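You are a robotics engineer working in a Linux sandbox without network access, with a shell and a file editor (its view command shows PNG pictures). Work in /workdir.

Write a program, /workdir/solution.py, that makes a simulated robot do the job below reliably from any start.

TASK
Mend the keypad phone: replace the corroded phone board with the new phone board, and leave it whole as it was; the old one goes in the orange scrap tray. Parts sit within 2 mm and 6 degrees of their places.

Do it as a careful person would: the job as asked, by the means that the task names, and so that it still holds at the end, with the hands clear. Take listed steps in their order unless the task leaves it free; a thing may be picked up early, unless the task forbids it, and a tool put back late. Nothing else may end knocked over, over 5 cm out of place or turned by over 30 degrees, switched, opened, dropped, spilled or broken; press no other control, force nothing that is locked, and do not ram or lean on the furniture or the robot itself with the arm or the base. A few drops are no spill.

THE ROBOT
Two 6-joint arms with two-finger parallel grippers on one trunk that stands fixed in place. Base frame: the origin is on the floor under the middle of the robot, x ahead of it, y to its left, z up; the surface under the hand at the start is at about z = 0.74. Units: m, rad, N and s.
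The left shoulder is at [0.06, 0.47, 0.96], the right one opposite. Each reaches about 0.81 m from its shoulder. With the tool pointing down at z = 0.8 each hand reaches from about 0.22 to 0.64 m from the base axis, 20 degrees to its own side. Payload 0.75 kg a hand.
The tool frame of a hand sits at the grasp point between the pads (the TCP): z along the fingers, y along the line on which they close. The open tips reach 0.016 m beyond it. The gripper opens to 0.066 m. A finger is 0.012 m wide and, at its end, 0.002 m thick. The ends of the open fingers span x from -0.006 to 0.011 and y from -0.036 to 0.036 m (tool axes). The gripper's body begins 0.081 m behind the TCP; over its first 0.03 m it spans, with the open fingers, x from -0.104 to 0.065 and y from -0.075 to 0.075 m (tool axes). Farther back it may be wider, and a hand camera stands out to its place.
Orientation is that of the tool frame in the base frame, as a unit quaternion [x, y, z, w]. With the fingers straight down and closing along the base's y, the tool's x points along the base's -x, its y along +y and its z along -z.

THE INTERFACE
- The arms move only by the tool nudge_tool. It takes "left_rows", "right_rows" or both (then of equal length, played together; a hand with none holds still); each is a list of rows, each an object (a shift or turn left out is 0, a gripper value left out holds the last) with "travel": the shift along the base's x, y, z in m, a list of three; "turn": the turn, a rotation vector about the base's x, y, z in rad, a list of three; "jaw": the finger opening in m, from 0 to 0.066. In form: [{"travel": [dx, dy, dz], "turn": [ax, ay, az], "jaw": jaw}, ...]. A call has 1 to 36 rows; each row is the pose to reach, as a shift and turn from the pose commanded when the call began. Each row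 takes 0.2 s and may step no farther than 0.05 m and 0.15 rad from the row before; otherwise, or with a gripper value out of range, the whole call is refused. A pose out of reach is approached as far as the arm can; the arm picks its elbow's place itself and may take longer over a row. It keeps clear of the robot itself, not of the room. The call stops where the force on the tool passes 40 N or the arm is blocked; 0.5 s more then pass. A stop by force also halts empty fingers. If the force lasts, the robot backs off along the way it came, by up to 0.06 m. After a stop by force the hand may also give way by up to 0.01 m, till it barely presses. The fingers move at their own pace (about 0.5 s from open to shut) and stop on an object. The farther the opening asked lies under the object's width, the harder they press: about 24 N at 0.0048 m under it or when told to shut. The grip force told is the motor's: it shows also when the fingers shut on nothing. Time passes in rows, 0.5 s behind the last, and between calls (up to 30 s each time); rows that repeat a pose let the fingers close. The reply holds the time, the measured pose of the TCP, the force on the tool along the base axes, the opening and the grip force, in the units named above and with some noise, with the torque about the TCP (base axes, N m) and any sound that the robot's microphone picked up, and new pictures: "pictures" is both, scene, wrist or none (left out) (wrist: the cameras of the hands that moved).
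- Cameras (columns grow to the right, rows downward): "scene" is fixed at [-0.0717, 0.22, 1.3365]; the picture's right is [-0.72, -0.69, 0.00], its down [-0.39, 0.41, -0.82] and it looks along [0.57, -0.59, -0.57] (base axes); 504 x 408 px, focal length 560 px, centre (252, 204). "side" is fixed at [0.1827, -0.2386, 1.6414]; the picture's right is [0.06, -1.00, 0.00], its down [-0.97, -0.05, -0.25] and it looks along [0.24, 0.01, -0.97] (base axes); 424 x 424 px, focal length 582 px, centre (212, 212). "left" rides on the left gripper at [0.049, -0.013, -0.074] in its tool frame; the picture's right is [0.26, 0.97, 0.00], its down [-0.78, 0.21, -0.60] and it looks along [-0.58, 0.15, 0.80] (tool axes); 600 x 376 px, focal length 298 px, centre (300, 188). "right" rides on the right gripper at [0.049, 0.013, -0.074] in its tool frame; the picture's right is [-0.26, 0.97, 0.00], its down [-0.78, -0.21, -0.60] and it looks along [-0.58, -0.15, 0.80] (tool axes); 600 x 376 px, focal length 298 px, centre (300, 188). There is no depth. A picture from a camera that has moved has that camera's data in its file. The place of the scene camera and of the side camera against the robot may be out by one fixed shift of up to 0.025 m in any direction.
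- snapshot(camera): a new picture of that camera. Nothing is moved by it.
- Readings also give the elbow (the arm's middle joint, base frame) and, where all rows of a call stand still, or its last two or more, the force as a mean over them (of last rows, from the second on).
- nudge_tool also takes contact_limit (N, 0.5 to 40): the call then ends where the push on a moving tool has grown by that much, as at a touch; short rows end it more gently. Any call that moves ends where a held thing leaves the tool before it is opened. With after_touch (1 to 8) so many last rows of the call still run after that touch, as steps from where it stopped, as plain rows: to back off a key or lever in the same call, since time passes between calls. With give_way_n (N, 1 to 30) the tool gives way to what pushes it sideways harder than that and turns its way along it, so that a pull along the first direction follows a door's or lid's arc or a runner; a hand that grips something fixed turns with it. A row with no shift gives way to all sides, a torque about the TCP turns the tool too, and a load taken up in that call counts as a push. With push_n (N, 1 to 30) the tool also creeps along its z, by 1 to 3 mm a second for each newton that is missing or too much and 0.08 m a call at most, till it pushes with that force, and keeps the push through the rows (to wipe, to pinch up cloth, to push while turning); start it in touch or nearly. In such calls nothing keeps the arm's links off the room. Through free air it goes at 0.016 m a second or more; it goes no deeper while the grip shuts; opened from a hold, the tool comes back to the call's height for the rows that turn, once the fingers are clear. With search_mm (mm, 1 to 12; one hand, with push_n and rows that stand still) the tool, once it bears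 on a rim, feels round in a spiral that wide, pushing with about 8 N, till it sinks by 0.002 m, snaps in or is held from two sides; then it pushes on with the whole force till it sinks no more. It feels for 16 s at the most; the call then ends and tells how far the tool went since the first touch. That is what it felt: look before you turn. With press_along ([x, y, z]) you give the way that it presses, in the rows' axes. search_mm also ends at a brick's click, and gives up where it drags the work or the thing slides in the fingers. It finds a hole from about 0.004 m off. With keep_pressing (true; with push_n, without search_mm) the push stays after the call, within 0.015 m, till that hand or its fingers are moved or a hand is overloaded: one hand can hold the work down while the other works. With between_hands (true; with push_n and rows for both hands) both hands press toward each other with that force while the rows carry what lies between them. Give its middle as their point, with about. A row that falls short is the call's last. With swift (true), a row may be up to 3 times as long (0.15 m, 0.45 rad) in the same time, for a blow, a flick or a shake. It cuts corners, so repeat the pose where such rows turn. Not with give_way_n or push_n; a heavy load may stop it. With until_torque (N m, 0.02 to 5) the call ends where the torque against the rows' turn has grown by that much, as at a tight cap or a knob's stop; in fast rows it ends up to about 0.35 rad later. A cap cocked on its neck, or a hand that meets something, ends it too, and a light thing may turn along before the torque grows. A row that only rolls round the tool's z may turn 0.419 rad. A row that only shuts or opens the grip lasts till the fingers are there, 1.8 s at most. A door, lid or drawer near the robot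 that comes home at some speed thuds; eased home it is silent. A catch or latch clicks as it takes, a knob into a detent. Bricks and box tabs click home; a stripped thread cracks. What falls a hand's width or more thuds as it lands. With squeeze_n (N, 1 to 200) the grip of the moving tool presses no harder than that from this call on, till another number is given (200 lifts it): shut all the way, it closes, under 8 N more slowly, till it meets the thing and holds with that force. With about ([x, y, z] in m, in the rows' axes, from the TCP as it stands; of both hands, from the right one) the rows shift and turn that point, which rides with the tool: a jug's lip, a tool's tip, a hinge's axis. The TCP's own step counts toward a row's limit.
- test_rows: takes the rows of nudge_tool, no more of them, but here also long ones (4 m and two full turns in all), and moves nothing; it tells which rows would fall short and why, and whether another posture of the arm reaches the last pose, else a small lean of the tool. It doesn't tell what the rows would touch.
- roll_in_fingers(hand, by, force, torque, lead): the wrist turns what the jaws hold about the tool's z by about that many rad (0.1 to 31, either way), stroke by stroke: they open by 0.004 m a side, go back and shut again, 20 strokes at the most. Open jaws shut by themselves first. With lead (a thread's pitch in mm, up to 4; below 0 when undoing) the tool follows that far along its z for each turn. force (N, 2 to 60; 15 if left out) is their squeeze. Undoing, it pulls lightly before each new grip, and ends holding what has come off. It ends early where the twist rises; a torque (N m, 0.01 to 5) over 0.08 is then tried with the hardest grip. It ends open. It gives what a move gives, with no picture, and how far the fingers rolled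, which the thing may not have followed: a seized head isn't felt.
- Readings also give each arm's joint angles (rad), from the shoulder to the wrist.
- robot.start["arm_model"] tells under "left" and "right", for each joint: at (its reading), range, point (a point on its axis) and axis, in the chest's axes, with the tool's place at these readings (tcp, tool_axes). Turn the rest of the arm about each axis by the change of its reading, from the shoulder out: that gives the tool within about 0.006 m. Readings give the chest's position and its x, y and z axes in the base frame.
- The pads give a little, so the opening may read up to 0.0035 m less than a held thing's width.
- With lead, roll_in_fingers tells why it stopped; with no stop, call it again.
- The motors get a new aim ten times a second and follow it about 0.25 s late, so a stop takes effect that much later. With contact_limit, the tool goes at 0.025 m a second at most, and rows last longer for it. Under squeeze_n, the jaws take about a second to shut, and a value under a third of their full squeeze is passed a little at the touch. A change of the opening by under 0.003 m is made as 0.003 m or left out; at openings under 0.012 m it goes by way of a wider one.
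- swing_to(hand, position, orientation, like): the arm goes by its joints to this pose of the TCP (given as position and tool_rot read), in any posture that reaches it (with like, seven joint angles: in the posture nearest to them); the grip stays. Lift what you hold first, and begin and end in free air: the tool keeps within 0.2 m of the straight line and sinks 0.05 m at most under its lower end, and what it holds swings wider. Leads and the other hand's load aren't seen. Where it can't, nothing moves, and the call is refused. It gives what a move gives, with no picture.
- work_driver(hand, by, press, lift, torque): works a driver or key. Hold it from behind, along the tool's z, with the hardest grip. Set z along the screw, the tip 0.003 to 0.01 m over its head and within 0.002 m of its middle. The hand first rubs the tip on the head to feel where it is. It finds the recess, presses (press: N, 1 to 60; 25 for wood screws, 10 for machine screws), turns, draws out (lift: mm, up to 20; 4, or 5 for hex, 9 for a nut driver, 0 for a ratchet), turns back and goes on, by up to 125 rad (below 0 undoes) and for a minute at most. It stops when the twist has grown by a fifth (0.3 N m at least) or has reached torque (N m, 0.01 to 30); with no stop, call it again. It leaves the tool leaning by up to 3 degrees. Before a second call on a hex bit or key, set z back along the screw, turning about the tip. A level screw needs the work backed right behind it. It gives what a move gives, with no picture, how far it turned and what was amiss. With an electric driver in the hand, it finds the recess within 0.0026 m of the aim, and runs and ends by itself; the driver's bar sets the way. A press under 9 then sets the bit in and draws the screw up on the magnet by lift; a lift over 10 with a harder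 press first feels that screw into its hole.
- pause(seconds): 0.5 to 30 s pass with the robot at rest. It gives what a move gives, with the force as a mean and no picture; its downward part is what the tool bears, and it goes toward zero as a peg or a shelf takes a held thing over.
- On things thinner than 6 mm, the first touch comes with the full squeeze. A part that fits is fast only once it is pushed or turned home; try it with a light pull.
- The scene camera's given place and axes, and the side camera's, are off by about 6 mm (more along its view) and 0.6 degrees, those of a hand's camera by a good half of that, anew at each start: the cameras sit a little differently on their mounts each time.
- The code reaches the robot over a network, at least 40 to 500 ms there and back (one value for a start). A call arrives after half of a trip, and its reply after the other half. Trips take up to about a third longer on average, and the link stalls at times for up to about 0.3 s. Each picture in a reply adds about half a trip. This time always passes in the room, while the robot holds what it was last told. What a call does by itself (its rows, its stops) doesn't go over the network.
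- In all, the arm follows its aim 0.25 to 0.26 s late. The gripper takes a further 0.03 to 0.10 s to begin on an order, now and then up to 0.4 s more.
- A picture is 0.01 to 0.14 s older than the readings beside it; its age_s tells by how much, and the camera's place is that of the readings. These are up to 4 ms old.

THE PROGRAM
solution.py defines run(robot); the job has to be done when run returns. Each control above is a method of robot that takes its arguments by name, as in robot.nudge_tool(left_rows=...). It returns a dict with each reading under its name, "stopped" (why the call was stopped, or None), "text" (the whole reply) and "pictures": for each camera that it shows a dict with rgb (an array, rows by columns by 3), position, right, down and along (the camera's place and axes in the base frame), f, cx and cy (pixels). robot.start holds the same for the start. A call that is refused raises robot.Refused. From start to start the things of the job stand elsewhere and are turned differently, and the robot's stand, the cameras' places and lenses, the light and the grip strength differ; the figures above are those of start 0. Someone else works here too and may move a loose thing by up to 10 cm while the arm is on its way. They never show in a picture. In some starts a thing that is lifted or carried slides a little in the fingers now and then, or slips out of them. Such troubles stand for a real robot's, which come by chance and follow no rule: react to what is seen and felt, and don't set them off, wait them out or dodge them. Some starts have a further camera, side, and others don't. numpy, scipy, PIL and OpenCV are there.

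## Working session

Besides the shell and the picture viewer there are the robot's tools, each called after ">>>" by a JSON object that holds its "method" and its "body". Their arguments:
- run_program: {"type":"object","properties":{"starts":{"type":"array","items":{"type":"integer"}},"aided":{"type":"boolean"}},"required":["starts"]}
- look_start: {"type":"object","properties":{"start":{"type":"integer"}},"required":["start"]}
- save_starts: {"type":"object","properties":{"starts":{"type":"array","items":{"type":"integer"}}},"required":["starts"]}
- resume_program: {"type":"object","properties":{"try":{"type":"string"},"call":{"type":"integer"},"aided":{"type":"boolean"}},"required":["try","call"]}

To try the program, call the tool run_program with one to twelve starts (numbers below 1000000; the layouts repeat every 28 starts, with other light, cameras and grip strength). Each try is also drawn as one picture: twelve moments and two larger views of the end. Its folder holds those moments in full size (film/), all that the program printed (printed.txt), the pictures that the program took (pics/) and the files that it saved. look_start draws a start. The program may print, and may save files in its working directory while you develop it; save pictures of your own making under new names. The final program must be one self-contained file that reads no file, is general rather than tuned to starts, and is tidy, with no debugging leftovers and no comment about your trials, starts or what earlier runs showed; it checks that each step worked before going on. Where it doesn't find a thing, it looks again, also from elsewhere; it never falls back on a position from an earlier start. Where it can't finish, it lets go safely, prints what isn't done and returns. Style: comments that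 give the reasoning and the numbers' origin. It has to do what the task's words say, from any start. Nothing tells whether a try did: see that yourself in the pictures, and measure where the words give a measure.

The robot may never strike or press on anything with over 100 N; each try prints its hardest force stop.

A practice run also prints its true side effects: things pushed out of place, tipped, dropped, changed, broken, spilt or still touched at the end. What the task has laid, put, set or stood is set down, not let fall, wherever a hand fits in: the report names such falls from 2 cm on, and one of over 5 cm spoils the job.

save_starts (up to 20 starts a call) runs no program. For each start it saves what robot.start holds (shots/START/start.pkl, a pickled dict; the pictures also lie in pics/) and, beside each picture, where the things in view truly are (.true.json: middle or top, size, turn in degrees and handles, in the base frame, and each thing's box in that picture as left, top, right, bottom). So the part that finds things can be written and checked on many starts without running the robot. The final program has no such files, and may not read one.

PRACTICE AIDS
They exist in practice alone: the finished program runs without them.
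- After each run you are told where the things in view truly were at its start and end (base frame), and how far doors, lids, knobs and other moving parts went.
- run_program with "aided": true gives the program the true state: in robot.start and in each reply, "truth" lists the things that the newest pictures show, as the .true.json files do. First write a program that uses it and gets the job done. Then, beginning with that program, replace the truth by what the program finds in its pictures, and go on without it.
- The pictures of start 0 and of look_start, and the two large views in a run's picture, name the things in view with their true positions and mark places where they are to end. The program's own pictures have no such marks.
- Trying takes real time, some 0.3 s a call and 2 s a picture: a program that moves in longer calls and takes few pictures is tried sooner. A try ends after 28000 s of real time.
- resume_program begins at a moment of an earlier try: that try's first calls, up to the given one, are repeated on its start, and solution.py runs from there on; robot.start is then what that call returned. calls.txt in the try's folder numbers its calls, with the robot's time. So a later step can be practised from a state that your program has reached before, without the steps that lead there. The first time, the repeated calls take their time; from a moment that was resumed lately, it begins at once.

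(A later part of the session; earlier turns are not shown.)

```bash
cd /workdir && cat src/job.py
```

```text
# ---------------------------------------------------------------- the job
# Heights over the table for crossing it. The phone, the tallest thing, stands
# 46.6 mm high, and the arm strays up to 4 mm from a path.
CARRY, EMPTY, SEEK, SURVEY = 54 * MM, 70 * MM, 130 * MM, 190 * MM
LOOSE, ROUGH, FINE = spread(3, 6, 8, 3), spread(3, 3, 1.5, 2), spread(2, 1, 0.3, 2)
# From these places of the hand the wrist camera sees the whole of the bench.
OUTLOOKS = ((0.37, -0.15), (0.37, -0.33), (0.37, -0.1), (0.37, -0.42), (0.41, -0.24), (0.33, -0.2), (0.41, -0.02))
# From these shifts of the hand (mm) it sees what lies within 0.12 m.
AROUND = ((0, 0), (-40, 70), (-40, -70), (-100, 0), (60, 0), (-100, 90), (-100, -90), (50, 90), (50, -90))
# A fallen part may lie on the table, on a rest or the holder's plate, or on the board in the phone.
LEVELS = (0, 12 * MM, 39 * MM)
# A descent that meets something ends at this force (N); friction shows up to 5.
GUARD = 12


def upright(a):
    """The level pose with the same origin and yaw."""
    return pose(a[:3, 3], (0, 0, yaw_of(a)))


class Job(Eyes):
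    def __init__(self, robot):
        super().__init__(robot)
        self.old, self.new, self.screen, self.earpiece, self.keypad, self.cover = make_parts()
        self.on_board = (self.screen, self.earpiece, self.keypad)
        self.phone = Thing("phone", shell_edges(), (-84, 84, 48, 0, 37))
        self.phone.solids = [block(-83.3, 83.3, 47.3, 0, 11.7), block(-69.8, 69.8, 25.6, 11.7, 35)]
        self.phone.load = {part: part.seat for part in (self.old, *self.on_board, self.cover)}
        self.green = Thing("green rest", rest_edges(GREEN, 100), (-100, 100, 15, 0, 12))
        self.grey = Thing("grey rest", rest_edges(DARK, 100), (-100, 100, 15, 0, 12), tint=(patch(-95, 95, 11, 10), colourless))
        self.blue = Thing("blue rest", rest_edges(BLUE, 62), (-62, 62, 15, 0, 12))
        self.tray = Thing("scrap tray", tray_edges(), (-75, 75, 37.5, 0, 22), tint=(patch(-68, 68, 33, 4), orange))
        self.table = TABLE
        self.leaflet = math.inf
        self.removed, self.fitted = [], []
        self.inspected, self.snapped = None, False
        self.swapped = 0  # how often the boards have changed their order
        self.overview = None  # the hand's reading and its picture from before the earpiece was last taken

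    # ---- getting about

    def room(self, hand):
        """How far the gripper's body and its load stay from the leaflet, which leans back by 23 degrees."""
        points = carry(hand, BODY)
        if self.held:
            points = np.r_[points, carry(hand @ self.hand_part, self.held.corners)]
        return np.min(self.leaflet + 0.42 * (points[:, 2] - self.table) - points[:, 0])

    def lowest(self, hand):
        """The height of the lowest corner of the held part, with the hand at this pose."""
        return carry(hand @ self.hand_part, self.held.corners)[:, 2].min()

    def travel(self, goal, height=EMPTY, jaw=None):
        """Go up, then across to over the goal, so that nothing is swept aside."""
        arm = self.arm
        goal = arm.within_reach(raised(goal, self.table + height - goal[2, 3]))
        if self.held:
            goal = raised(goal, self.table + CARRY - self.lowest(goal))
        goal = arm.within_reach(shifted(goal, (min(self.room(goal), 0), 0, 0)))
        roll = arm.solve(goal)[ROLL]
        rise = goal[2, 3] - arm.hand()[2, 3]
        if self.held:
            rise = max(rise, self.table + CARRY - self.lowest(arm.hand()))
        if rise > 3 * MM:
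            arm.move(arm.within_reach(raised(arm.hand(), rise)), pace=0.01)
        if abs(roll - arm.aim[ROLL]) > 1.5:
            # The gripper's body sweeps a circle of 0.13 m, so roll well short of the leaflet.
            arm.move(shifted(arm.hand(), (min(self.leaflet - 0.14 - arm.hand()[0, 3], 0), 0, 0.01)))
            arm.roll_to(np.clip(roll, -2.9, 2.9))
        if rise < -20 * MM:
            arm.move(arm.within_reach(raised(goal, 20 * MM)))
        arm.move(goal, jaw=jaw)

    def clear_left_arm(self):
        shift = np.array([0.28, 0.22, 1.0]) - self.robot.start["left_position"]
        rows = [{"travel": (shift * k / 10).tolist()} for k in range(1, 11)]
        self.robot.nudge_tool(left_rows=rows, pictures="none")

    def look_from(self, x, y):
        self.arm.move(self.arm.within_reach(pose((x, y, TABLE + SURVEY))), jaw=OPEN)
        self.look()

    def scan_for(self, thing, height=0.0):
        """Search the newest picture, from high over the table, for a thing that lies along x."""
        thing.pose = pose((0.46, self.arm.hand()[1, 3], self.table + height))
        return self.measure(thing, spread(3, 6, 2, 2), 0.16, 25 * DEG)

    def calibrate(self):
        """Measure the camera's place on the hand, and the hand's true attitude.

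        If the hand is turned about z against its reading, the phone seems to
        shift across the way that the hand goes between two pictures.
        """
        mounts, last = [], None
        for place in OUTLOOKS:
            self.look_from(*place)
            mounts.append(self.measure_mount())
            self.hand_cam = inv(max(mounts, key=lambda fit: fit.hits).pose)
            if not self.scan_for(self.phone):
                continue
            self.level_by_phone()
            now = np.array([complex(*a[:2, 3]) for a in (self.arm.hand(), self.phone.pose)])
            if last is not None:
                went, seemed = now - last
                ratio = went / (went - seemed)
                if abs(went) > 0.08 and abs(abs(ratio) - 1) < 0.04:
                    self.arm.correct((0, 0, np.angle(ratio)))
                    return
            last = now
        raise Mishap("the phone is not found")

    def survey(self):
        missing = {self.phone: 0, self.new: 12 * MM - self.new.bottom, self.grey: 0, self.green: 0, self.tray: 0}
        for place in (None, *OUTLOOKS[2:]):
            if place:
                self.look_from(*place)
            for thing, height in list(missing.items()):
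                if self.scan_for(thing, height):
                    thing.pose = upright(thing.pose)
                    del missing[thing]
            if not missing:
                # The leaflet's foot stands 0.102 to 0.125 m behind the middle of the phone.
                self.leaflet = self.phone.pose[0, 3] + 0.102
                self.blue.pose = self.new.pose @ at_mm(4.5, 0, self.new.bottom / MM - 12)
                return
        raise Mishap("not found: " + ", ".join(thing.name for thing in missing))

    def level_by_phone(self):
        self.level_by(self.phone)
        self.table = self.phone.pose[2, 3]

    def spot(self, thing, doubt, span, turn):
        """Measure a thing. What lies on it may have been moved; in the phone it mostly has not."""
        if thing is self.phone and thing.load and self.measure(thing, doubt, span, turn):
            return True
        return self.measure(thing, doubt, span, turn, without=thing.load)

    def visit(self, thing, stand):
        """Bring the hand to the place that stand gives in a thing's frame, and measure the thing.

        Gives the thing or, if it has tumbled, the form in which it lies.
        """
        form = self.seek(thing) if thing is self.stray else thing
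        if not isinstance(thing, Part):
            thing.pose = raised(thing.pose, self.table - thing.pose[2, 3])
        for _ in range(5):
            expected = form.pose
            self.travel(upright(expected) @ stand(form))
            self.look()
            if not self.spot(form, LOOSE if thing is self.stray else ROUGH, 15 * MM, 8 * DEG):
                form = self.seek(thing)
            elif np.linalg.norm(gap(expected, form.pose)[:2]) < 15 * MM:
                return form
        raise Mishap(f"the {thing.name} is not seen from near by")

    def seek(self, thing):
        """Find a thing that was moved or has fallen; gives the form in which it lies."""
        if not isinstance(thing, Part):
            return self.seek_around(thing, [([thing], 30 * DEG, AROUND)])
        self.stray = thing
        rounds = [([thing], 30 * DEG, AROUND[:3]), ([thing, *thing.tumbled * (not thing.small)], math.pi, AROUND)]
        form = thing.small and self.seek_by_change(thing) or self.seek_around(thing, rounds)
        self.choose_hold(form)
        return form

    def seek_around(self, thing, rounds):
        """Each round names the forms to look for, how far they may be turned, and from where to look."""
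        last, begin = upright(thing.pose), upright(self.arm.hand())
        for forms, turn, shifts in rounds:
            for shift in shifts:
                try:
                    self.travel(begin @ at_mm(*shift), SEEK, jaw=None if self.held else OPEN)
                except TooFar:
                    continue
                self.look()
                for form in forms:
                    for level in LEVELS if isinstance(form, Part) else (0,):
                        form.pose = raised(last, self.table + level - form.bottom - last[2, 3])
                        if self.spot(form, LOOSE if isinstance(form, Part) else spread(3, 6, 2, 3), 0.12, turn):
                            return form
        thing.pose = last
        raise Mishap(f"the {thing.name} is not found")

    def overlook(self):
        """Take a picture of the bench around the phone, each time from the same place."""
        arm = self.arm
        self.travel(upright(self.phone.pose) @ at_mm(40, -20, yaw=math.pi), SURVEY, jaw=OPEN)
        if self.overview:
            arm.settle(shifted(arm.hand(), gap(arm.read(), self.overview[0])), xy=1.5 * MM, tries=5)
        self.look()
        return arm.read(), self.view

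    def seek_by_change(self, part):
        """Tumbled, the earpiece looks like a dozen other small blocks; but it is where the bench has changed."""
        view, camera = self.overlook()[1], self.camera()
        for sight in view.changes_since(self.overview[1]):
            sight = camera[:3, :3] @ sight / np.linalg.norm(sight)
            places = [pose(camera[:3, 3] + sight * (self.table + level + 3 * MM - camera[2, 3]) / sight[2])
                      for level in LEVELS]
            self.travel(places[1] @ at_mm(10, yaw=math.pi), EMPTY + 10 * MM)
            self.look()
            for forms in ([part], part.tumbled):
                fits = [(fit.share, form, self.camera() @ fit.pose) for form in forms for place in places
                        if (fit := self.match(form, form.edges, place, LOOSE, 25 * MM, math.pi / 2))]
                # Between the two postures the readings' errors change by up to 8 mm.
                fits = [entry for entry in fits
                        if np.linalg.norm(np.cross(entry[2][:3, 3] - camera[:3, 3], sight)) < 12 * MM]
                if fits:
                    _, form, form.pose = max(fits, key=lambda entry: entry[0])
                    return form
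        self.travel(upright(part.pose) @ at_mm(yaw=math.pi), SEEK)
        return None

    # ---- taking and setting down

    def clearance(self, points, without):
        """How far some points stay from the things on the bench."""
        places = {self.earpiece: self.earpiece.pose, self.new: self.new.pose}
        for host in (self.phone, self.green, self.grey, self.blue, self.tray):
            places |= {host: host.pose} | {part: host.pose @ spot for part, spot in host.load.items()}
        return min(outside(corners, carry(inv(place), points))
                   for thing, place in places.items() if thing is not without for corners in thing.solids)

    def choose_hold(self, form):
        """Take the first hold that leaves the fingers room; each failure counts as 2 mm less of it."""
        # Its height against the things around it is known to 6 mm; but it has to lie on one of them.
        (x0, _, _), (x1, y, _) = form.corners.min(0) / MM + 2.5, form.corners.max(0) / MM - 2.5
        underside = carry(form.pose, patch(x0, x1, y, form.bottom / MM))
        lift = max(self.table - underside[:, 2].min(), -6 * MM)
        while lift < 6 * MM and self.clearance(underside + (0, 0, lift), self.stray) < 0:
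            lift += 1 * MM

        def merit(number):
            form.use_hold(number)
            for facing in self.facings(form):
                fingers = carry(raised(form.pose, lift + 2 * MM) @ facing, finger_points(form.opening))
                return min(self.clearance(fingers, self.stray), 2.5 * MM) - 2 * MM * form.failed_holds.count(number)
            return -math.inf
        form.use_hold(max(range(len(form.holds)), key=merit))

    def facings(self, part):
        """The hand's poses in a part's frame for gripping it, the best first.

        That is square to the part and the usual way round, if the hand then leans by 25
        degrees at most. Else it may pitch, which keeps the pads flat and lowers their corners.
        """
        facings = [part.hold @ at_mm(z=6 * math.sin(abs(pitch)), yaw=yaw) @ pose(turn=(0, pitch, 0))
                   for pitch in np.radians([0, 10, -10, 20, -20, 30, -30, 45, -45])
                   for yaw in (part.facing, part.facing + math.pi)]
        for facing in sorted(facings, key=lambda facing: -min((part.pose @ facing)[2, 2], math.cos(25 * DEG))):
            goal = part.pose @ facing
            clear = self.room(goal) > 0 and carry(goal, BODY)[:, 2].min() > self.table + 48 * MM
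            if clear and self.arm.solve(raised(goal, 20 * MM)) is not None:
                yield facing

    def facing(self, part):
        for facing in self.facings(part):
            return facing
        raise Mishap(f"the {part.name} lies where the hand cannot take it")

    def locate(self, part):
        """Bring the empty hand over a part, wherever it is now, and see that it lies face up."""
        phone = self.phone
        if part.small and part is not self.stray:
            self.overview = self.overlook()
        if part in phone.load:
            part.pose = phone.pose @ phone.load[part]
            self.visit(phone, lambda _: phone.load[part] @ self.facing(part))
            self.level_by_phone()
            part.pose = phone.pose @ phone.load[part]
            if self.measure(part, FINE, 3 * MM, 5 * DEG):
                return
            del phone.load[part]
        for _ in range(5):
            form = self.visit(part, self.facing)
            if form is part:
                return
            x, y = carry(inv(phone.pose), form.pose[:3, 3])[:2] / MM
            if not (-170 < x < -135 and -80 < y < -20 and abs(form.pose[:3, 0] @ phone.pose[:3, 0]) < 0.2):
                self.pick(form, self.facing(form))
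                self.lay_open(form)
            part.pose = form.pose
            part.pose = self.turn_over(form)
        raise Mishap(f"the {part.name} cannot be turned face up")

    def sight(self, part, span=0.0, doubt=FINE):
        """Look at a part under the fingers; in the phone, the phone gives its height."""
        self.look()
< truncated lines 291-454 >
...2.2, 25 * MM)
        if not form.small:
            # Pads that slide down the part's sides no longer hinder its turning.
            arm.send([arm.aim], touching=True, squeeze_n=2)
            arm.move(shifted(arm.hand(), -stands * (place[:3, 0] + (0, 0, 0.45))), pace=0.003)
        self.let_go()
        arm.move(raised(arm.hand(), 20 * MM))
        arm.move(raised(upright(arm.hand()), 20 * MM))
        return place @ at_mm(-end)

    def in_tray(self, part):
        """The tray's floor measures about 140 x 68 inside its walls of 18."""
        if not self.spot(self.tray, ROUGH, 15 * MM, 8 * DEG):
            return False
        return np.all(abs(carry(inv(self.tray.pose) @ part.pose, part.corners)) < (76 * MM, 38 * MM, 24 * MM))

    def lay_aside(self, part):
        """Set the held part down on its rest or on the bare table; the old board goes in the tray."""
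        host, x = {self.cover: (self.green, -10), self.keypad: (self.grey, -50), self.screen: (self.grey, 25),
                   self.old: (self.tray, 0)}.get(part, (None, 0))
        if part is self.old:
            # The board hides what is under it, so the tray is viewed from aside. Its floor is 4 mm high.
            self.visit(host, lambda _: at_mm(25, -55, yaw=part.facing))
            centre = upright(host.pose) @ at_mm(yaw=math.pi * (self.hand_part[0, 0] > 0.5))
            self.set_down(centre @ at_mm(-4.5, 0, 4 - part.bottom / MM))
            self.travel(self.arm.hand())
        elif host:
            spot = at_mm(x, 0, (host.top - part.bottom) / MM)
            self.visit(host, lambda _: spot @ at_mm(yaw=-yaw_of(self.hand_part)))
            self.set_down(upright(host.pose) @ spot)
        else:
            self.set_down(self.bare_place(part) if part.small else self.open_place(part))
        self.look()
        if not self.measure(part, ROUGH, 8 * MM, 5 * DEG) or (part is self.old and not self.in_tray(part)):
            raise Mishap(f"the {part.name} is not where it was set down")
        if host:
            host.load[part] = inv(upright(host.pose)) @ part.pose
        self.stray = None

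    def remove(self, part):
        """Take a part out of the phone and lay it aside."""
        if not self.held:
            fallen = part is self.old and part not in self.phone.load
            self.stray = part if fallen else self.stray
            self.locate(part)
            if fallen and self.in_tray(part):
                self.stray = None
                return
            if fallen and self.new not in self.fitted and not self.swapped and part.pose[2, 3] < self.table + 9 * MM:
                raise Mishap("the old board may be caught under the new one")
            self.pick(part, self.facing(part))
            self.look()
        self.lay_aside(part)

    # ---- fitting

    def home(self, part):
        """Where a part belongs in the phone. The board, which has play, guides two of them."""
        if part in (self.screen, self.earpiece):
            return self.phone.load[self.new] @ inv(self.new.seat) @ part.seat
        return part.seat

    def seated(self, part):
        """Whether a part is down in its guides; seen from one end of the phone, it reads up to 1.4 mm aside."""
        off = inv(self.phone.pose @ self.home(part)) @ part.pose
        proud = np.max(carry(off, part.corners)[:, 2] - part.corners[:, 2])
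        if self.held is self.new:
            proud -= 1.5 * MM  # a finger may land on the shell's rim when the board is already on its pins
        return proud < part.proud and np.all(abs(off[:2, 3]) < (1.3 if self.held else 2) * MM)

    def inspect(self, facing):
        """With the hand empty, measure the shell and each part in it from one end.

        A part that does not lie in its seat no longer counts as fitted.
        """
        phone = self.phone
        self.visit(phone, lambda _: at_mm(yaw=facing) @ at_mm(-40))
        self.measure(phone, spread(1, 1, 1, 1), without=phone.load)
        self.level_by_phone()
        astray = []
        for part in [self.cover] if self.cover in phone.load else list(phone.load):
            part.pose = phone.pose @ (self.home(part) if part in self.fitted else phone.load[part])
            eye = (inv(phone.pose) @ self.camera())[:3, 3]
            above = [carry(spot, other.corners) for other, spot in phone.load.items() if part is self.new is not other]
            edges = moved(uncovered(moved(part.edges, self.home(part)), eye, above), inv(self.home(part)))
            fit = self.match(part, edges, part.pose, spread(2, 0.3, 0.3, 2) if above else spread(2, 1, 2, 2), 3 * MM, 3 * DEG)
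            if fit:
                part.pose = self.camera() @ fit.pose
                phone.load[part] = inv(phone.pose) @ part.pose
            if part in self.fitted and not above and not (fit and self.seated(part)):
                self.fitted.remove(part)
                astray.append(part.name)
        if astray:
            raise Mishap("not in its seat: " + ", ".join(astray))
        self.inspected = facing

    def study_pins(self):
        """Measure the empty shell from where the board will be held.

        The board hides nearly all of it, so the readings have to lead it in;
        in the same posture they repeat to 0.3 mm.
        """
        self.arm.move(raised(self.phone.pose @ self.new.seat @ at_mm(yaw=self.new.facing), 11 * MM), pace=0.01)
        self.look()
        if not self.measure(self.phone, spread(1, 1, 0.2, 0.5)):
            raise Mishap("the empty shell is not seen")

    def see_seat(self, part):
        phone = self.phone
        self.look()
        if part is self.new:
            fit = self.match(phone, self.edges_of(phone), phone.pose, spread(0.4, 0.4, 0.1, 0.2))
            seen = fit is not None
        else:
            seen = self.measure(phone, FINE, without=(phone,) if part in (self.screen, self.earpiece) else ())
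        if not seen:
            raise Mishap(f"the seat of the {part.name} is not seen")

    def line_up(self, part, bias):
        """Hold the part 2 mm over its guides, on the arc that leads into them; gives its height."""
        arm = self.arm
        for _ in range(5):
            self.see_seat(part)
            arc = arm.arc()
            entry = self.phone.pose @ self.home(part) @ at_mm(*bias, part.guides / MM)
            off = gap(entry, part.pose)
            if np.all(abs(np.r_[off[:2] - arc[:2] * off[2], off[2:]]) < (0.5 * MM, 0.5 * MM, 3.5 * MM, *[1 * DEG] * 3)):
                break
            goal = shifted(entry, arc * 2 * MM) @ inv(self.hand_part)
            arm.settle(goal, xy=1.5 * MM, turn=0.45 * DEG, along=arc, tries=4)
            arm.settle(goal, xy=0.3 * MM, z=1 * MM, turn=0.9 * DEG, along=arc)
        return gap(entry, arm.hand() @ self.hand_part)[2]

    def check_grip(self, part):
        """A part that has slid or turned in the fingers has to be taken anew."""
        part_hand = inv(self.hand_part)
        ends = carry(part_hand, block(-4.75, 4.75, part.width / MM / 2, 0, 0))
        turn = np.linalg.norm(turn_of(at_mm(yaw=part.facing) @ part_hand))
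        if ends[:, 2].min() < -part.slack or turn > 6 * DEG or abs(part_hand[0, 3]) > 5 * MM:
            raise Mishap(f"the {part.name} has shifted in the fingers")

    def goes_in(self, part, bias):
        """Lower the part on its seat. If it stops on a guide, slide it toward the middle."""
        arm = self.arm
        arm.sink(self.line_up(part, bias) + 1.5 * MM)
        for attempt in range(4):
            self.lower(3.5, 18 * MM)
            self.see_seat(part)
            if self.seated(part):
                return True
            # Friction under the part takes up to 2 mm of the aim.
            miss = gap(part.pose, self.phone.pose @ self.home(part) @ at_mm(*bias))[:2]
            if attempt < 3:
                arm.slide(miss * (1 + (0.5 + 0.7 * attempt) * MM / np.linalg.norm(miss)))
        return False

    def insert(self, part):
        arm, phone = self.arm, self.phone
        self.check_grip(part)
        if part is self.new:
            self.travel(phone.pose @ part.seat @ inv(self.hand_part))
        else:
            self.visit(phone, lambda _: self.home(part) @ inv(self.hand_part))
        self.check_grip(part)
        arm.move(raised(phone.pose @ self.home(part) @ inv(self.hand_part), part.guides + 5 * MM), pace=0.004)
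        # The keypad's edge passes close by a bar of the board that has no lead-in.
        # So the board is pushed to the far end of its play, and the keypad is aimed short.
        aim = (-0.4 * (part is self.keypad), 0)
        for bias in ((0, 0), (0, 0), (-0.8, 0), (0.8, 0), (0, 0.8), (0, -0.8)):
            if self.goes_in(part, np.add(aim, bias)):
                break
            clear = (phone.pose @ self.home(part))[2, 3] + part.bottom + part.guides + 4 * MM
            arm.move(raised(arm.hand(), max(clear - self.lowest(arm.hand()), 4 * MM)), pace=0.002)
            self.check_grip(part)
        else:
            raise Mishap(f"the {part.name} does not go into its seat")
        if part is self.new:
            arm.slide(phone.pose[:3, 0] * 2.5 * MM)
        self.let_go()
        phone.load[part] = inv(phone.pose) @ part.pose

    def fit(self, part):
        """Bring a part to its seat in the phone, and see that it lies there."""
        if self.inspected != part.facing:
            self.inspect(part.facing)
        if part is self.new and part not in self.phone.load:
            self.study_pins()
        self.locate(part)
        self.pick(part, self.facing(part), squarely=True)
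        self.look()
        self.insert(part)
        self.fitted.append(part)
        self.stray = None
        self.inspect(part.facing)

    def snap_home(self, cover):
        """Press with the shut fingers on the bridge between the cover's windows, clear of the keys.

        Such tabs take 6 to 24 N, and between the fingers the cover slides from 19 N on.
        """
        arm = self.arm
        if self.inspected is None:
            self.inspect(cover.facing)
        bridge = at_mm(-2, 0, cover.top / MM)
        arm.move(raised(cover.pose @ bridge, 14 * MM), jaw=12 * MM, pace=0.01)
        self.sight(cover, 3 * MM)
        arm.jaws(3 * MM)
        arm.settle(shifted(cover.pose @ bridge, arm.arc() * 3 * MM), xy=0.8 * MM, along=arm.arc())
        arm.sink(4 * MM)
        self.lower(3.5, 15 * MM)
        arm.sounds.clear()
        for _ in range(24):
            arm.press(1.5 * MM)
            if arm.sounds or arm.bearing() > 24:
                break
        self.snapped = bool(arm.sounds)
        arm.move(raised(arm.hand(), 15 * MM), pace=0.003)
        if not self.snapped:
            # It comes off again, so that what lies under it is seen. The earpiece's
            # height does not show in a picture, so that is put in anew.
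            self.removed.remove(cover)
            self.fitted = [part for part in self.fitted if part not in (cover, self.earpiece)]
            raise Mishap("the front cover does not snap home")

    # ---- the steps, and what to do when one fails

    def next_step(self):
        """The parts come out from the top down, and go back in from the bottom up."""
        if self.swapped % 2 and self.new not in self.fitted:
            return self.fit, self.new
        for part in (self.cover, self.keypad, self.earpiece, self.screen, self.old):
            if part not in self.removed:
                return self.remove, part
        for part in (self.new, *self.on_board, self.cover):
            if part not in self.fitted:
                return self.fit, part
        return None if self.snapped else (self.snap_home, self.cover)

    def recover(self, action, part):
        """Get ready to try again. A part on its way in goes back to its rest for a new grip."""
        arm = self.arm
        self.inspected = None
        arm.relax()
        if self.held and not self.grips(self.held):
            print(f"the {part.name} has slipped out of the fingers")
            part.pose, self.stray, self.held = arm.hand() @ self.hand_part, part, None
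            part.forget_holds()
        elif not self.held and part in (self.old, self.new) and self.old not in (*self.removed, *self.phone.load):
            # One board may lie on the other, so they take turns at going first.
            self.swapped += 1
            self.stray = None
        if self.held in part.tumbled:
            self.lay_open(self.held)
            part.pose = arm.hand()
        if not self.held:
            if action != self.snap_home:
                arm.jaws(max(arm.width(), min(arm.width(), part.width) + 3.5 * MM))
            self.travel(upright(arm.hand()))
        if action == self.fit and part in (self.held, self.stray):
            self.remove(part)

    def bring(self, action, part):
        failures = 0
        while True:
            try:
                if failures:
                    self.recover(action, part)
                    if self.next_step() != (action, part):
                        return
                action(part)
                if action == self.remove:
                    self.removed.append(part)
                return
            except Mishap as mishap:
                print(mishap)
                failures += 1
                if failures == 8:
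                    raise

    def prepare(self):
        self.clear_left_arm()
        self.calibrate()
        self.survey()

    def work(self):
        """Eleven steps do the job; the others are for parts that have to be put in again."""
        self.prepare()
        for _ in range(24):
            step = self.next_step()
            if step is None:
                return
            self.bring(*step)

    def withdraw(self):
        """Set down what the hand still holds, and go up, clear of the work."""
        arm = self.arm
        arm.relax()
        if self.held and self.grips(self.held):
            try:
                self.lay_aside(self.held)
            except Mishap:
                if self.held:
                    self.lower(2.2, 0.15)
                    self.let_go()
        self.held = None
        self.travel(arm.hand(), SEEK)

    def undone(self):
        parts = (self.new, *self.on_board, self.cover)
        notes = [f"the {part.name} is not in the phone" for part in parts
                 if part not in self.fitted and (part in self.removed or part is self.new)]
        if self.old not in self.removed:
            notes.append("the old board is not in the scrap tray")
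        if self.cover in self.fitted and not self.snapped:
            notes.append("the front cover is not snapped home")
        return notes


def run(robot):
    job = Job(robot)
    for action in (job.work, job.withdraw):
        try:
            action()
        except (Mishap, robot.Refused) as trouble:
            print("Stopped:", trouble)
    notes = job.undone()
    print("Not done: " + "; ".join(notes) if notes else "The phone is mended and the old board is in the tray.")
```

```bash
cd /workdir && sed -n 286,460p src/job.py
```

```text
        raise Mishap(f"the {part.name} cannot be turned face up")

    def sight(self, part, span=0.0, doubt=FINE):
        """Look at a part under the fingers; in the phone, the phone gives its height."""
        self.look()
        if part in self.phone.load:
            spot = inv(self.phone.pose) @ part.pose
            self.measure(self.phone, FINE)
            part.pose = self.phone.pose @ spot
        if not self.measure(part, doubt, span, 5 * DEG):
            raise Mishap(f"the {part.name} is not seen under the fingers")

    def feel_under(self, part):
        """A small part has its height felt: the open fingers sink past it, to what it lies on."""
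        arm = self.arm
        arm.settle(shifted(arm.hand(), np.r_[-arm.arc()[:2] * (part.bottom - 4 * MM), 0]), xy=1 * MM, tries=3)
        arm.sink(3 * MM)
        self.lower(2.2, 18 * MM)
        floor = carry(arm.hand(), block(-6, 6, arm.width() / MM / 2, 0, 0))[:, 2].min()
        if self.stray:
            floor -= 1.5 * MM  # a finger may have met a rim, so the grip goes as low as it can
        arm.move(raised(arm.hand(), 5 * MM), pace=0.003)
        part.pose = raised(part.pose, floor - part.bottom - part.pose[2, 3])
        self.sight(part, 6 * MM)

    def close_on(self, part, facing):
        """A board off its rest leaves the fingers no height to spare, so there they stop short and then land."""
        arm = self.arm
        lands = part in (self.old, self.new) and (part is self.stray or bool(part.pose[2, 3] < self.table + 6 * MM))
        facing = facing @ at_mm(z=1.4 * lands)
        for _ in range(5):
            arm.settle(part.pose @ facing, xy=0.6 * MM, z=0.35 * MM)
            arm.relax()
            self.sight(part)
            if np.all(abs(gap(arm.hand(), part.pose @ facing)[:3]) < (1.2 * MM, 0.7 * MM, 0.5 * MM)):
                break
        for move in (arm.sink, arm.deepen, arm.deepen, arm.deepen) * lands:
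            if arm.bearing() < 2.2 and gap(part.pose @ facing, arm.hand())[2] > -1.4 * MM:
                move(1.2 * MM)
        # The bars are only 2 mm high, and a hard grip squeezes them out.
        arm.jaws(0, squeeze_n=7 if part.by_bars else part.squeeze)
        if not self.grips(part):
            raise Blocked(f"the fingers did not close on the {part.name}")
        self.held, self.hand_part = part, inv(arm.hand()) @ part.pose

    def grip(self, part, facing):
        """Come down on a part that the hand is over, and close the fingers on it."""
        arm, hover = self.arm, part.top + 4 * MM
        turned = (inv(arm.hand()) @ part.pose @ facing)[1, 1] < 0.5
        if turned:
            self.travel(part.pose @ facing)
        if self.stray or turned:
            # Leaning rolls the forearm, which changes the readings' errors by up to 20 mm.
            arm.move(part.pose @ facing @ pose((0, 0, hover + 30 * MM)), jaw=part.opening, contact_limit=GUARD)
            self.sight(part, 24 * MM, LOOSE)
        arm.move(part.pose @ facing @ pose((0, 0, hover + 2 * MM)), jaw=part.opening, pace=0.01, contact_limit=GUARD)
        self.sight(part, 3 * MM, LOOSE if self.stray else FINE)
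        arm.settle(part.pose @ facing @ pose((0, 0, hover)), xy=1 * MM)
        if part.small and part not in self.phone.load:
            self.feel_under(part)
        arm.move(part.pose @ facing @ at_mm(z=1.5 + 1.5 * part.by_bars), pace=0.003)
        self.close_on(part, facing)

    def pick(self, part, facing, squarely=False):
        """Grip a part and lift it off its guides. If the fingers find no room, the next try is with another hold."""
        arm = self.arm
        try:
            self.grip(part, facing)
        except Blocked:
            if part not in self.phone.load:
                part.failed_holds.append(part.hold_number)
                self.stray = self.stray or part
            raise
        for _ in range(3 * squarely):
            # Met by one finger first, a part rocks on its rails; let go, it lies flat again.
            lying = part.pose
            self.look()
            if abs(turn_of(inv(lying) @ part.pose)[0]) < 1.3 * DEG:
                break
            part.pose, self.held = lying, None
            arm.jaws(part.width + 6 * MM)
            self.sight(part, 3 * MM)
            self.close_on(part, facing)
        self.draw_out(part)
        start = arm.hand()
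        for height in (4 * MM, 8 * MM):
            arm.move(raised(start, height), pace=0.002)
        for host in (self.phone, self.green, self.grey):
            host.load.pop(part, None)

    def draw_out(self, part):
        """The shell stands free over the holder's plate, so a fallen part may lie partly under it."""
        x, y, z = carry(inv(self.phone.pose) @ part.pose, part.corners).T / MM
        if z.max() < 26 and x.min() < 70 and x.max() > -70 and abs(y).min() < 30:
            way = self.phone.pose[:3, 1] * np.sign(y.mean()) * (32 - abs(y).min()) * MM
            self.arm.move(raised(shifted(self.arm.hand(), way), 2 * MM), pace=0.004)

    def lower(self, force, most):
        """Sink on until something bears the hand; in free air the arm shows up to 1.6 N."""
        for _ in range(round(most / (1.5 * MM))):
            if self.arm.bearing() > force:
                return
            self.arm.deepen(1.5 * MM)
        raise Mishap("the hand meets nothing where it should")

    def let_go(self):
        """Open and rise. Opened by 7 mm in the tray, the fingers' sloping backs would wedge in it."""
        part, self.held = self.held, None
        part.pose = self.arm.hand() @ self.hand_part
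        self.arm.relax()
        self.arm.jaws(part.width + 3.5 * MM if part is self.old else part.opening)
        part.forget_holds()
        self.arm.move(raised(self.arm.hand(), part.top + 8 * MM), pace=0.003)

    def bringing(self, place):
        """The hand's pose that brings its load to a place, leaning by 8 degrees at most."""
        goal = place @ inv(self.hand_part)
        lean = np.cross(goal[:3, 2], (0, 0, 1))
        goal = shifted(goal, np.r_[0, 0, 0, lean * (1 - 8 * DEG / max(np.linalg.norm(lean), 8 * DEG))])
        return shifted(goal, (min(self.room(goal), 0), 0, 0))

    def set_down(self, place):
        """Carry the held part to a place, and lower it by feel."""
        arm = self.arm
        goal = arm.within_reach(raised(self.bringing(place), 10 * MM))
        goal = raised(goal, place[2, 3] + self.held.bottom - self.lowest(goal))
        self.travel(goal)
        arm.move(shifted(goal, arm.arc() * 9 * MM), pace=0.01, contact_limit=GUARD)
        arm.settle(shifted(goal, arm.arc() * 4 * MM), xy=1 * MM, turn=1 * DEG, along=arm.arc())
        arm.sink(3 * MM)
        self.lower(2.2, 30 * MM)
        self.let_go()

    def bare_place(self, part):
        """A place on the table near the phone, with room for the fingers around it."""
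        places = [upright(self.phone.pose) @ at_mm(x, y, -part.bottom / MM)
                  for x in (-110, -135, -160) for y in (-40, -65, 40, 65, -90, 90)]
        return max(places, key=lambda place: min(self.clearance(place[:3, 3], part), 24 * MM))

    def open_place(self, part):
        """A place on the bare strip along the table's front, whose edge is 0.2 m from the phone's middle."""
        return upright(self.phone.pose) @ at_mm(-150, -65, -part.bottom / MM, yaw=-90 * DEG)

    def lay_open(self, form):
        """Set the held part down there, the way round that keeps the hand's camera on the left."""
        self.set_down(self.open_place(form) @ at_mm(yaw=math.pi * (self.hand_part[0, 0] < -0.5)))

    def turn_over(self, form):
        """Tip a part that lies in the open place to the left; gives about where it then lies.

        It is gripped with the hand pitched one way and set on its edge with the hand
        pitched the other; the gripper's body then just clears the things on the bench.
        Those 76 degrees tip the earpiece. A flat part is led on over its edge, turning in a light grip.
        """
        arm, place = self.arm, self.open_place(form)
        form.use_hold(0)
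        turn = at_mm(yaw=0 if (inv(place) @ form.pose)[0, 0] > 0 else math.pi)
        end = max(carry(inv(turn), form.corners)[:, 0].max() / MM - 8, 0)
        facing = turn @ at_mm(end, 0, form.bottom / MM + 5.2) @ pose(turn=(0, 32 * DEG, 0))
        self.travel(form.pose @ turn @ at_mm(end), 50 * MM)
        self.grip(form, facing)
        goal = place @ at_mm(end) @ pose(turn=(0, -44 * DEG, 0))
        goal = raised(goal, self.table - self.lowest(goal))
        stands = goal[2, 3] - self.table
        arm.move(raised(arm.hand(), stands + 15 * MM), pace=0.01)
        for height in (20 * MM, 8 * MM):
            arm.move(raised(goal, height), pace=0.005)
        arm.sink(2 * MM)
        self.lower(2.2, 25 * MM)
        if not form.small:
            # Pads that slide down the part's sides no longer hinder its turning.
            arm.send([arm.aim], touching=True, squeeze_n=2)
            arm.move(shifted(arm.hand(), -stands * (place[:3, 0] + (0, 0, 0.45))), pace=0.003)
        self.let_go()
        arm.move(raised(arm.hand(), 20 * MM))
```

```bash
cd /workdir && cat src/arm.py src/bench.py
```

```text
# ---------------------------------------------------------------- the arm
# The hand frame has its origin between the ends of the fingers. With the
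# fingers down its axes are the base's: x ahead, y along the jaws, z up.
TOOL_HAND = pose((0.0035, 0, 0.016), (0, math.pi, 0))
OPEN = 0.066
JOINTS = [0, 1, 3, 4, 5, 6]  # the third of the seven readings is no real joint
LIFT, ELBOW, ROLL = 1, 2, 5

# Friction holds each joint until its aim is this far away (rad), and each new
# aim scatters by the second amount; both come from stepping single joints.
STICTION = np.array([2.55, 0, 0, 2.9, 2.6, 3.0]) * 1e-3
SCATTER = np.array([1.5, 2.8, 3.3, 2.4, 3.1, 3.0]) * 1e-3
ENCODER_STEP = 1.53e-3
# The friction and the sag of shoulder and elbow grow with the lever on which the
# hand's weight acts (rad per m); fitted to some hundred moves over the table.
LOADED_STICTION, SAG = 0.027, 0.04


class Mishap(Exception):
    """A step did not work; it may be tried again."""


class Blocked(Mishap):
    """Something is in the way of the fingers."""


class TooFar(Mishap):
    """No posture of the arm reaches a pose."""


def gap(a, b):
    """Shift and turn, in the base's axes, that lead from pose a to pose b."""
    return np.r_[b[:3, 3] - a[:3, 3], turn_of(b @ inv(a))]


def shifted(a, step):
    """Pose a after a shift (and turn) in the base's axes."""
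    out = a.copy()
    out[:3, 3] += step[:3]
    if len(step) == 6:
        out[:3, :3] = Rotation.from_rotvec(step[3:]).as_matrix() @ a[:3, :3]
    return out


def raised(a, height):
    return shifted(a, (0, 0, height))


class Arm:
    """The right arm, driven so that the fingers come to rest where they are sent."""

    def __init__(self, robot):
        self.robot = robot
        self.reply = robot.start
        model, chest = robot.start["arm_model"]["right"], robot.start["chest position"]
        self.zero = np.array(model["at"])[JOINTS]
        self.points = np.array(model["point"])[JOINTS] + chest
        self.axes = np.array(model["axis"])[JOINTS]
        self.limits = np.array(model["range"])[JOINTS]
        axes = Rotation.from_matrix(np.array(model["tool_axes"]).T)
        self.zero_hand = pose(np.add(model["tcp"], chest), axes.as_rotvec()) @ TOOL_HAND
        # The joint angles at which the present command would leave no friction.
        self.aim, self.aim_variance = self.joints(), np.full(6, 1e-4)
        self.sounds = []
        # The turn from the hand's attitude as read to its true one. It comes from
        # errors of the joints, so it is kept in axes that turn with the first one.
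        self.lean = Rotation.identity()

    def joints(self):
        return np.array(self.reply["right_joint angles"])[JOINTS]

    def read(self):
        turn = Rotation.from_quat(self.reply["right_tool_rot"]).as_rotvec()
        return pose(self.reply["right_position"], turn) @ TOOL_HAND

    def hand(self):
        return shifted(self.read(), np.r_[0, 0, 0, self.swing().apply(self.lean.as_rotvec())])

    def swing(self):
        return Rotation.from_rotvec((0, 0, self.joints()[0]))

    def correct(self, turn):
        """Note that the hand is truly turned by this much more, about the base's axes."""
        self.lean = Rotation.from_rotvec(self.swing().inv().apply(turn)) * self.lean

    def width(self):
        return self.reply["right_width"]

    def force(self):
        return np.array(self.reply.get("right_mean force", self.reply["right_ft_force"]))

    def bearing(self):
        """The upward force that the shoulder's lift motor shows, with its friction."""
        lever = self.forward(self.joints())[1][:, LIFT]
        return lever @ np.r_[self.force(), self.reply["right_ft_torque"]] / lever[2]

    def arc(self):
        """The shift of the hand per unit of rise when the lift joint moves alone."""
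        lever = self.forward(self.joints())[1][:3, LIFT]
        return lever / lever[2]

    def forward(self, joints):
        """The hand's pose at these joint angles, and its Jacobian."""
        chain, axes, points = np.eye(4), [], []
        for point, axis, angle in zip(self.points, self.axes, joints - self.zero):
            axes.append(chain[:3, :3] @ axis)
            points.append(carry(chain, point))
            chain = chain @ pose(point, axis * angle) @ pose(-point)
        hand = chain @ self.zero_hand
        return hand, np.r_[np.cross(axes, hand[:3, 3] - np.array(points)).T, np.array(axes).T]

    def stiction(self, joints):
        return STICTION + LOADED_STICTION * abs(self.forward(joints)[1][2])

    def command(self, aim):
        """The pose of the tool that has to be asked for so that it sags to this aim."""
        return self.forward(aim + SAG * self.forward(aim)[1][2])[0] @ inv(TOOL_HAND)

    def inverse(self, goal, joints):
        for _ in range(3):
            hand, jacobian = self.forward(joints)
            joints = joints + np.linalg.solve(jacobian, gap(hand, goal))
        return joints

    def solve(self, goal):
        """The joint angles for a pose, with the wrist's roll within half a turn; None if out of reach."""
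        joints, now = self.joints(), self.hand()
        joints[ROLL] -= yaw_of(goal) - yaw_of(now)
        begin, goal = self.forward(joints)[0], shifted(self.forward(self.joints())[0], gap(now, goal))
        for share in (0.25, 0.5, 0.75, 1, 1):
            joints = self.inverse(shifted(begin, share * gap(begin, goal)), joints)
        joints[ROLL] = (joints[ROLL] + math.pi) % (2 * math.pi) - math.pi
        free = np.all((joints > self.limits[:, 0] + 0.05) & (joints < self.limits[:, 1] - 0.05))
        # With the elbow straighter than 0.7 rad the hand no longer follows well.
        if free and joints[ELBOW] > 0.7 and np.linalg.norm(gap(self.forward(joints)[0], goal)) < 1 * MM:
            return joints
        return None

    def within_reach(self, goal):
        """The pose itself or the same with the wrist leaning in, or turned short of its roll's limit."""
        inward = np.cross(goal[:3, 3] - self.points[0], (0, 0, 1))
        for yaw in (0, 10, -10):
            for angle in range(0, 33, 2):
                leaning = shifted(goal @ at_mm(yaw=yaw * DEG), np.r_[0, 0, 0, angle * DEG * inward / np.linalg.norm(inward)])
                if self.solve(leaning) is not None:
                    return leaning
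        raise TooFar("the hand does not reach its goal")

    def roll_to(self, angle):
        """Turn the last joint alone; it cannot pass the half turn, so no short cut."""
        step = np.eye(6)[ROLL] * (angle - self.aim[ROLL]) / 2
        count = math.ceil(abs(step[ROLL]) / 0.14)
        for _ in range(2):
            self.send([self.aim + step * (k + 1) / count for k in (*range(count), count - 1)])

    def send(self, aims, jaw=None, touching=False, **options):
        """Play these joint aims as rows, and update the estimate of the aim."""
        before, origin = self.joints(), self.command(self.aim)
        rows = []
        for aim in aims:
            step = gap(origin, self.command(aim))
            rows.append({"travel": step[:3].tolist(), "turn": step[3:].tolist()})
            if jaw is not None:
                rows[-1]["jaw"] = float(np.clip(jaw, 0, OPEN))
        try:
            self.reply = self.robot.nudge_tool(right_rows=rows, pictures="none", **options)
        except self.robot.Refused as refusal:
            raise Mishap(f"a move was refused: {refusal}") from refusal
        if self.reply.get("heard"):
            self.sounds.append(self.reply["heard"])
        # A long move changes the sag by about 0.4 % of its length.
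        self.aim_variance += 2e-4 ** 2 + (0.004 * np.linalg.norm(aims[-1] - self.aim)) ** 2
        self.aim = aims[-1]
        if self.reply["stopped"] or "out of reach" in self.reply["text"]:
            self.aim, self.aim_variance = self.joints(), np.full(6, 1e-4)
        elif not touching:
            self.learn_aim(self.joints() - before)
        if self.reply["stopped"]:
            raise Blocked("a move was " + self.reply["stopped"])

    def learn_aim(self, went):
        """A Kalman filter for each joint's aim.

        A joint that moved trails its aim by its stiction. One that stood still
        only tells that its aim is no farther than that, which cuts off the
        tail of the estimate.
        """
        slack, moved = self.aim - self.joints(), abs(went) > ENCODER_STEP / 2
        side = np.sign(np.where(moved, went, slack))
        sigma = np.sqrt(self.aim_variance + (1.35 * SCATTER) ** 2)
        excess = (side * slack - self.stiction(self.joints()) - ~moved * ENCODER_STEP / 2) / sigma
        tail = math.sqrt(2 / math.pi) / special.erfcx(excess.clip(-20) / math.sqrt(2))
        self.aim = self.aim - side * np.where(moved, excess, tail) * self.aim_variance / sigma
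        self.aim_variance *= 1 - np.where(moved, 1, tail * (tail - excess)) * self.aim_variance / sigma ** 2

    def path(self, goal, pace):
        """Joint aims along a straight line, each leading its joint by the stiction."""
        step = gap(self.hand(), goal)
        joints = self.joints()
        begin = self.forward(joints)[0]
        count = math.ceil(max(np.linalg.norm(step[:3]) / pace, np.linalg.norm(step[3:]) / 0.08, 1))
        count = min(count, 32)
        aims = []
        for k in range(1, count + 1):
            last, joints = joints, self.inverse(shifted(begin, step * k / count), joints)
            lead = ((joints - last) * count / SCATTER / 2).clip(-1, 1)
            aims.append(joints + lead * self.stiction(joints))
        return aims

    def move(self, goal, pace=0.025, **options):
        aims = self.path(goal, pace)
        self.send(aims + aims[-1:] * 2, **options)

    def settle(self, goal, xy=0.5 * MM, z=1.5 * MM, turn=0.6 * DEG, along=(0, 0, 1), tries=12):
        """Creep up to a pose, moving only those joints that are worth their scatter.

        The hand may end up to z higher or lower, on the line of direction along.
        """
        scale = np.eye(6)
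        scale[:2, 2] = -np.array(along[:2])
        scale /= np.array([xy, xy, z, turn, turn, turn])[:, None]
        for _ in range(tries):
            if self.bearing() > 6:
                raise Blocked("the hand bears on something")
            error = scale @ gap(self.hand(), goal)
            if np.all(abs(error) <= 1):
                break
            joints = self.joints()
            jacobian = scale @ self.forward(joints)[1]
            risk = np.sum((0.6 * SCATTER * jacobian) ** 2, 0)
            best = (math.inf, None)
            for code in range(1, 64):
                used = (code >> np.arange(6)) & 1 == 1
                step = np.zeros(6)
                step[used] = np.linalg.lstsq(jacobian[:, used], error, rcond=None)[0]
                cost = np.sum((error - jacobian @ step) ** 2) + risk[used].sum()
                best = min(best, (cost, step), key=lambda pair: pair[0])
            step = best[1]
            self.send([joints + step + np.sign(step) * (self.stiction(joints) - 0.7 * SCATTER)] * 2)

    def sink(self, depth):
        """Aim this far under the hand by the lift joint alone.

        Friction holds the other joints, so the hand keeps to one known arc.
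        """
        aim = self.joints()
        step = -depth / self.forward(aim)[1][2, LIFT]
        aim[LIFT] += step + np.sign(step) * self.stiction(aim)[LIFT]
        self.send([aim] * 3, touching=True)

    def deepen(self, depth):
        """Lower the aim farther along that arc."""
        step = -depth / self.forward(self.aim)[1][2, LIFT]
        self.send([self.aim + step * np.eye(6)[LIFT]] * 3, touching=True)

    def press(self, depth):
        """Lower the aim straight down; on something firm each mm adds about 1.6 N."""
        self.send([self.inverse(raised(self.forward(self.aim)[0], -depth), self.aim)] * 3, touching=True)

    def slide(self, shift):
        """Aim sideways, while the lift joint keeps up its pressure."""
        joints = self.joints()
        step = np.linalg.solve(self.forward(joints)[1], np.r_[shift[:2], 0, 0, 0, 0])
        aim = joints + step + (step / SCATTER).clip(-1, 1) * self.stiction(joints)
        aim[LIFT] = self.aim[LIFT] + step[LIFT]
        self.send([aim] * 3, touching=True)

    def relax(self):
        self.send([self.joints()] * 2, touching=True)

    def jaws(self, opening, **options):
        self.send([self.aim] * 6, jaw=opening, touching=True, **options)


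# ---------------------------------------------------------------- seeing
TABLE = 0.74
LIFTS = (0, 8, -8)


def uncovered(edges, eye, blocks):
    """The model points that none of these upright blocks hides from the eye."""
    sight = eye - edges[:, PLACE]
    keep = np.ones(len(edges), bool)
    for corners in blocks:
        low, high = corners.min(0), corners.max(0)
        for z in (low[2], high[2]):
            rise = (z - edges[:, 2]).clip(0)[:, None]
            crossing = edges[:, :2] + sight[:, :2] * rise / sight[:, 2:]
            inside = np.all((crossing > low[:2] - 0.5 * MM) & (crossing < high[:2] + 0.5 * MM), 1)
            keep &= ~(inside & (edges[:, 2] < high[2] - 0.1 * MM))
    return edges[keep]


class Eyes:
    """Measures the things with the wrist camera.

    The readings are off by some mm and degrees, but steadily so around any one
    posture. So each thing is measured anew, against the hand, before it is used.
    """

    def __init__(self, robot):
        self.robot, self.arm = robot, Arm(robot)
        self.hand_cam = HAND_CAM
        self.gain = None
        self.view = None
        self.held, self.hand_part = None, None
        self.stray = None  # a part that has fallen or was moved, until it is put down again

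    def camera(self):
        return self.arm.hand() @ self.hand_cam

    def look(self):
        """A new picture, with the fingers and their load masked and the table's grey made 140."""
        self.view = view = View(self.robot.snapshot(camera="right")["pictures"]["right"])
        for side in (1, -1):
            corners = finger_corners(self.arm.width(), side)
            view.hidden |= view.outline(carry(inv(self.hand_cam), corners))
        if self.gain is None:
            self.gain = 140 / np.median(view.rgb[view.hidden == 0], axis=0)
        view.rgb *= self.gain
        if self.held:
            self.check_hold()

    def measure_mount(self):
        """Fit the outlines of the fingers, which tell the camera's place on the hand."""
        bare = copy.copy(self.view)
        bare.hidden = np.zeros_like(bare.hidden)
        return bare.fit(finger_edges(self.arm.width()), inv(HAND_CAM), spread(3, 3.5, 0.25, 0.25),
                        reaches=(25, 16, 10, 6, 3, 2, 2))

    def accepts(self, thing, fit, span):
        """A wide search meets more chance likenesses, so it asks for more. A fallen part may be partly hidden."""
        least = thing.least_share * (0.75 if thing is self.stray and not thing.small else 1)
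        if fit.hits < 25 or fit.share < max(least, 0.76 * (span > 0.05)):
            return False
        if span > 0.05 and isinstance(thing, Part) and fit.hits < min(0.45 * len(thing.edges), 110):
            return False
        if not thing.tint or span < (0.025 if isinstance(thing, Part) else 0.01):
            return True
        points, test = thing.tint
        pixels = self.view.project(carry(fit.pose, points))
        pixels = pixels[self.view.shows(pixels)]
        return test(self.view.sample(pixels[None])[0]) if len(pixels) > 40 else not isinstance(thing, Part)

    def match(self, thing, edges, guess, doubt, span=0.0, turn=0.0):
        """The best fit of a model near a guess, or within span and turn of it, if any."""
        view, cam_guess = self.view, inv(self.camera()) @ guess
        if thing.small:
            # It does not show its tilt, and its size gives its height only to about 5 mm.
            height = 20 * MM if doubt[2] > 5 * MM else 0.05 * MM
            doubt = np.r_[doubt[:2], height, 0.1 * DEG, 0.1 * DEG, doubt[5]]
        # A far reach may catch a glint beside a small thing's edge, so that gets a short one too.
        fits = [view.fit(edges, cam_guess, doubt, reaches, thing.bloom)
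                for reaches in [(6, 4, 3, 2, 2)] + [(3, 2, 2)] * thing.small]
        if span:
            cell = max(1.5 * np.linalg.norm(cam_guess[:3, 3]) / view.f, span / 130)
            # From near by, a height that is 10 mm off changes the scale by a tenth, so three are tried.
            for lift in LIFTS if 10 * MM < span < 50 * MM and doubt[2] >= 3 * MM and not thing.small else (0,):
                starts = view.search(edges, cam_guess @ at_mm(z=lift), span, turn, cell, 4 + 4 * thing.small)
                fits += [view.fit(edges, start, doubt, bloom=thing.bloom) for start in starts]
        fits = [fit for fit in fits if self.accepts(thing, fit, span)]
        return max(fits, key=lambda fit: fit.hits * fit.share, default=None)

    def edges_of(self, thing, without=()):
        """What shows of a thing and of the parts on it; those named in without only hide."""
        eye = (inv(thing.pose) @ self.camera())[:3, 3]
        layers = [(thing, np.eye(4)), *thing.load.items()]
        blocks = [carry(spot, layer.corners) for layer, spot in layers]
        return np.vstack([uncovered(moved(layer.edges, spot), eye, blocks[k + 1:])
                          for k, (layer, spot) in enumerate(layers) if layer not in without])

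    def measure(self, thing, doubt, span=0.0, turn=0.0, without=()):
        """Update a thing's pose from the newest picture; tells whether it was seen."""
        fit = self.match(thing, self.edges_of(thing, without), thing.pose, doubt, span, turn)
        if fit:
            thing.pose = self.camera() @ fit.pose
        return fit is not None

    def level_by(self, thing):
        """What stands level shows how the hand truly leans."""
        seen = inv(self.camera()) @ thing.pose
        self.arm.correct(np.cross(thing.pose[:3, 2], (0, 0, 1)))
        thing.pose = self.camera() @ seen

    def grips(self, part):
        """The pads give by about 0.8 mm; on anything else the jaws stop farther off."""
        return -2.5 * MM < self.arm.width() - part.width < 1.2 * MM

    def check_hold(self):
        """Measure how the held part lies in the fingers, and mask it in the view."""
        part, view = self.held, self.view
        if not self.grips(part):
            raise Mishap(f"the {part.name} is not between the fingers")
        guess = self.arm.hand() @ self.hand_part
        fit = self.match(part, part.edges, guess, spread(1, 0.5, 1, 1))
        if not fit or fit.share < 0.8:
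            # It may have slid. Glare costs points too, so another pose has to be clearly better.
            other = self.match(part, part.edges, guess, spread(3, 3, 6, 3), 15 * MM, 6 * DEG)
            if other and (not fit or other.hits > 1.12 * fit.hits):
                fit = other
        if fit:
            self.hand_part = self.hand_cam @ fit.pose
        elif part.hold_number == 0:  # in the other holds the fingers may hide too much of it
            raise Mishap(f"the {part.name} is not seen in the fingers")
        part.pose, cam_part = self.arm.hand() @ self.hand_part, inv(self.hand_cam) @ self.hand_part
        mask = view.outline(carry(cam_part, part.corners), margin=2)
        for window in part.windows:
            upper, lower = (view.outline(carry(cam_part, window[k::2]), 0) for k in (0, 1))
            mask &= 1 - cv2.erode(upper & lower, np.ones((5, 5)))
        view.hidden |= mask
```

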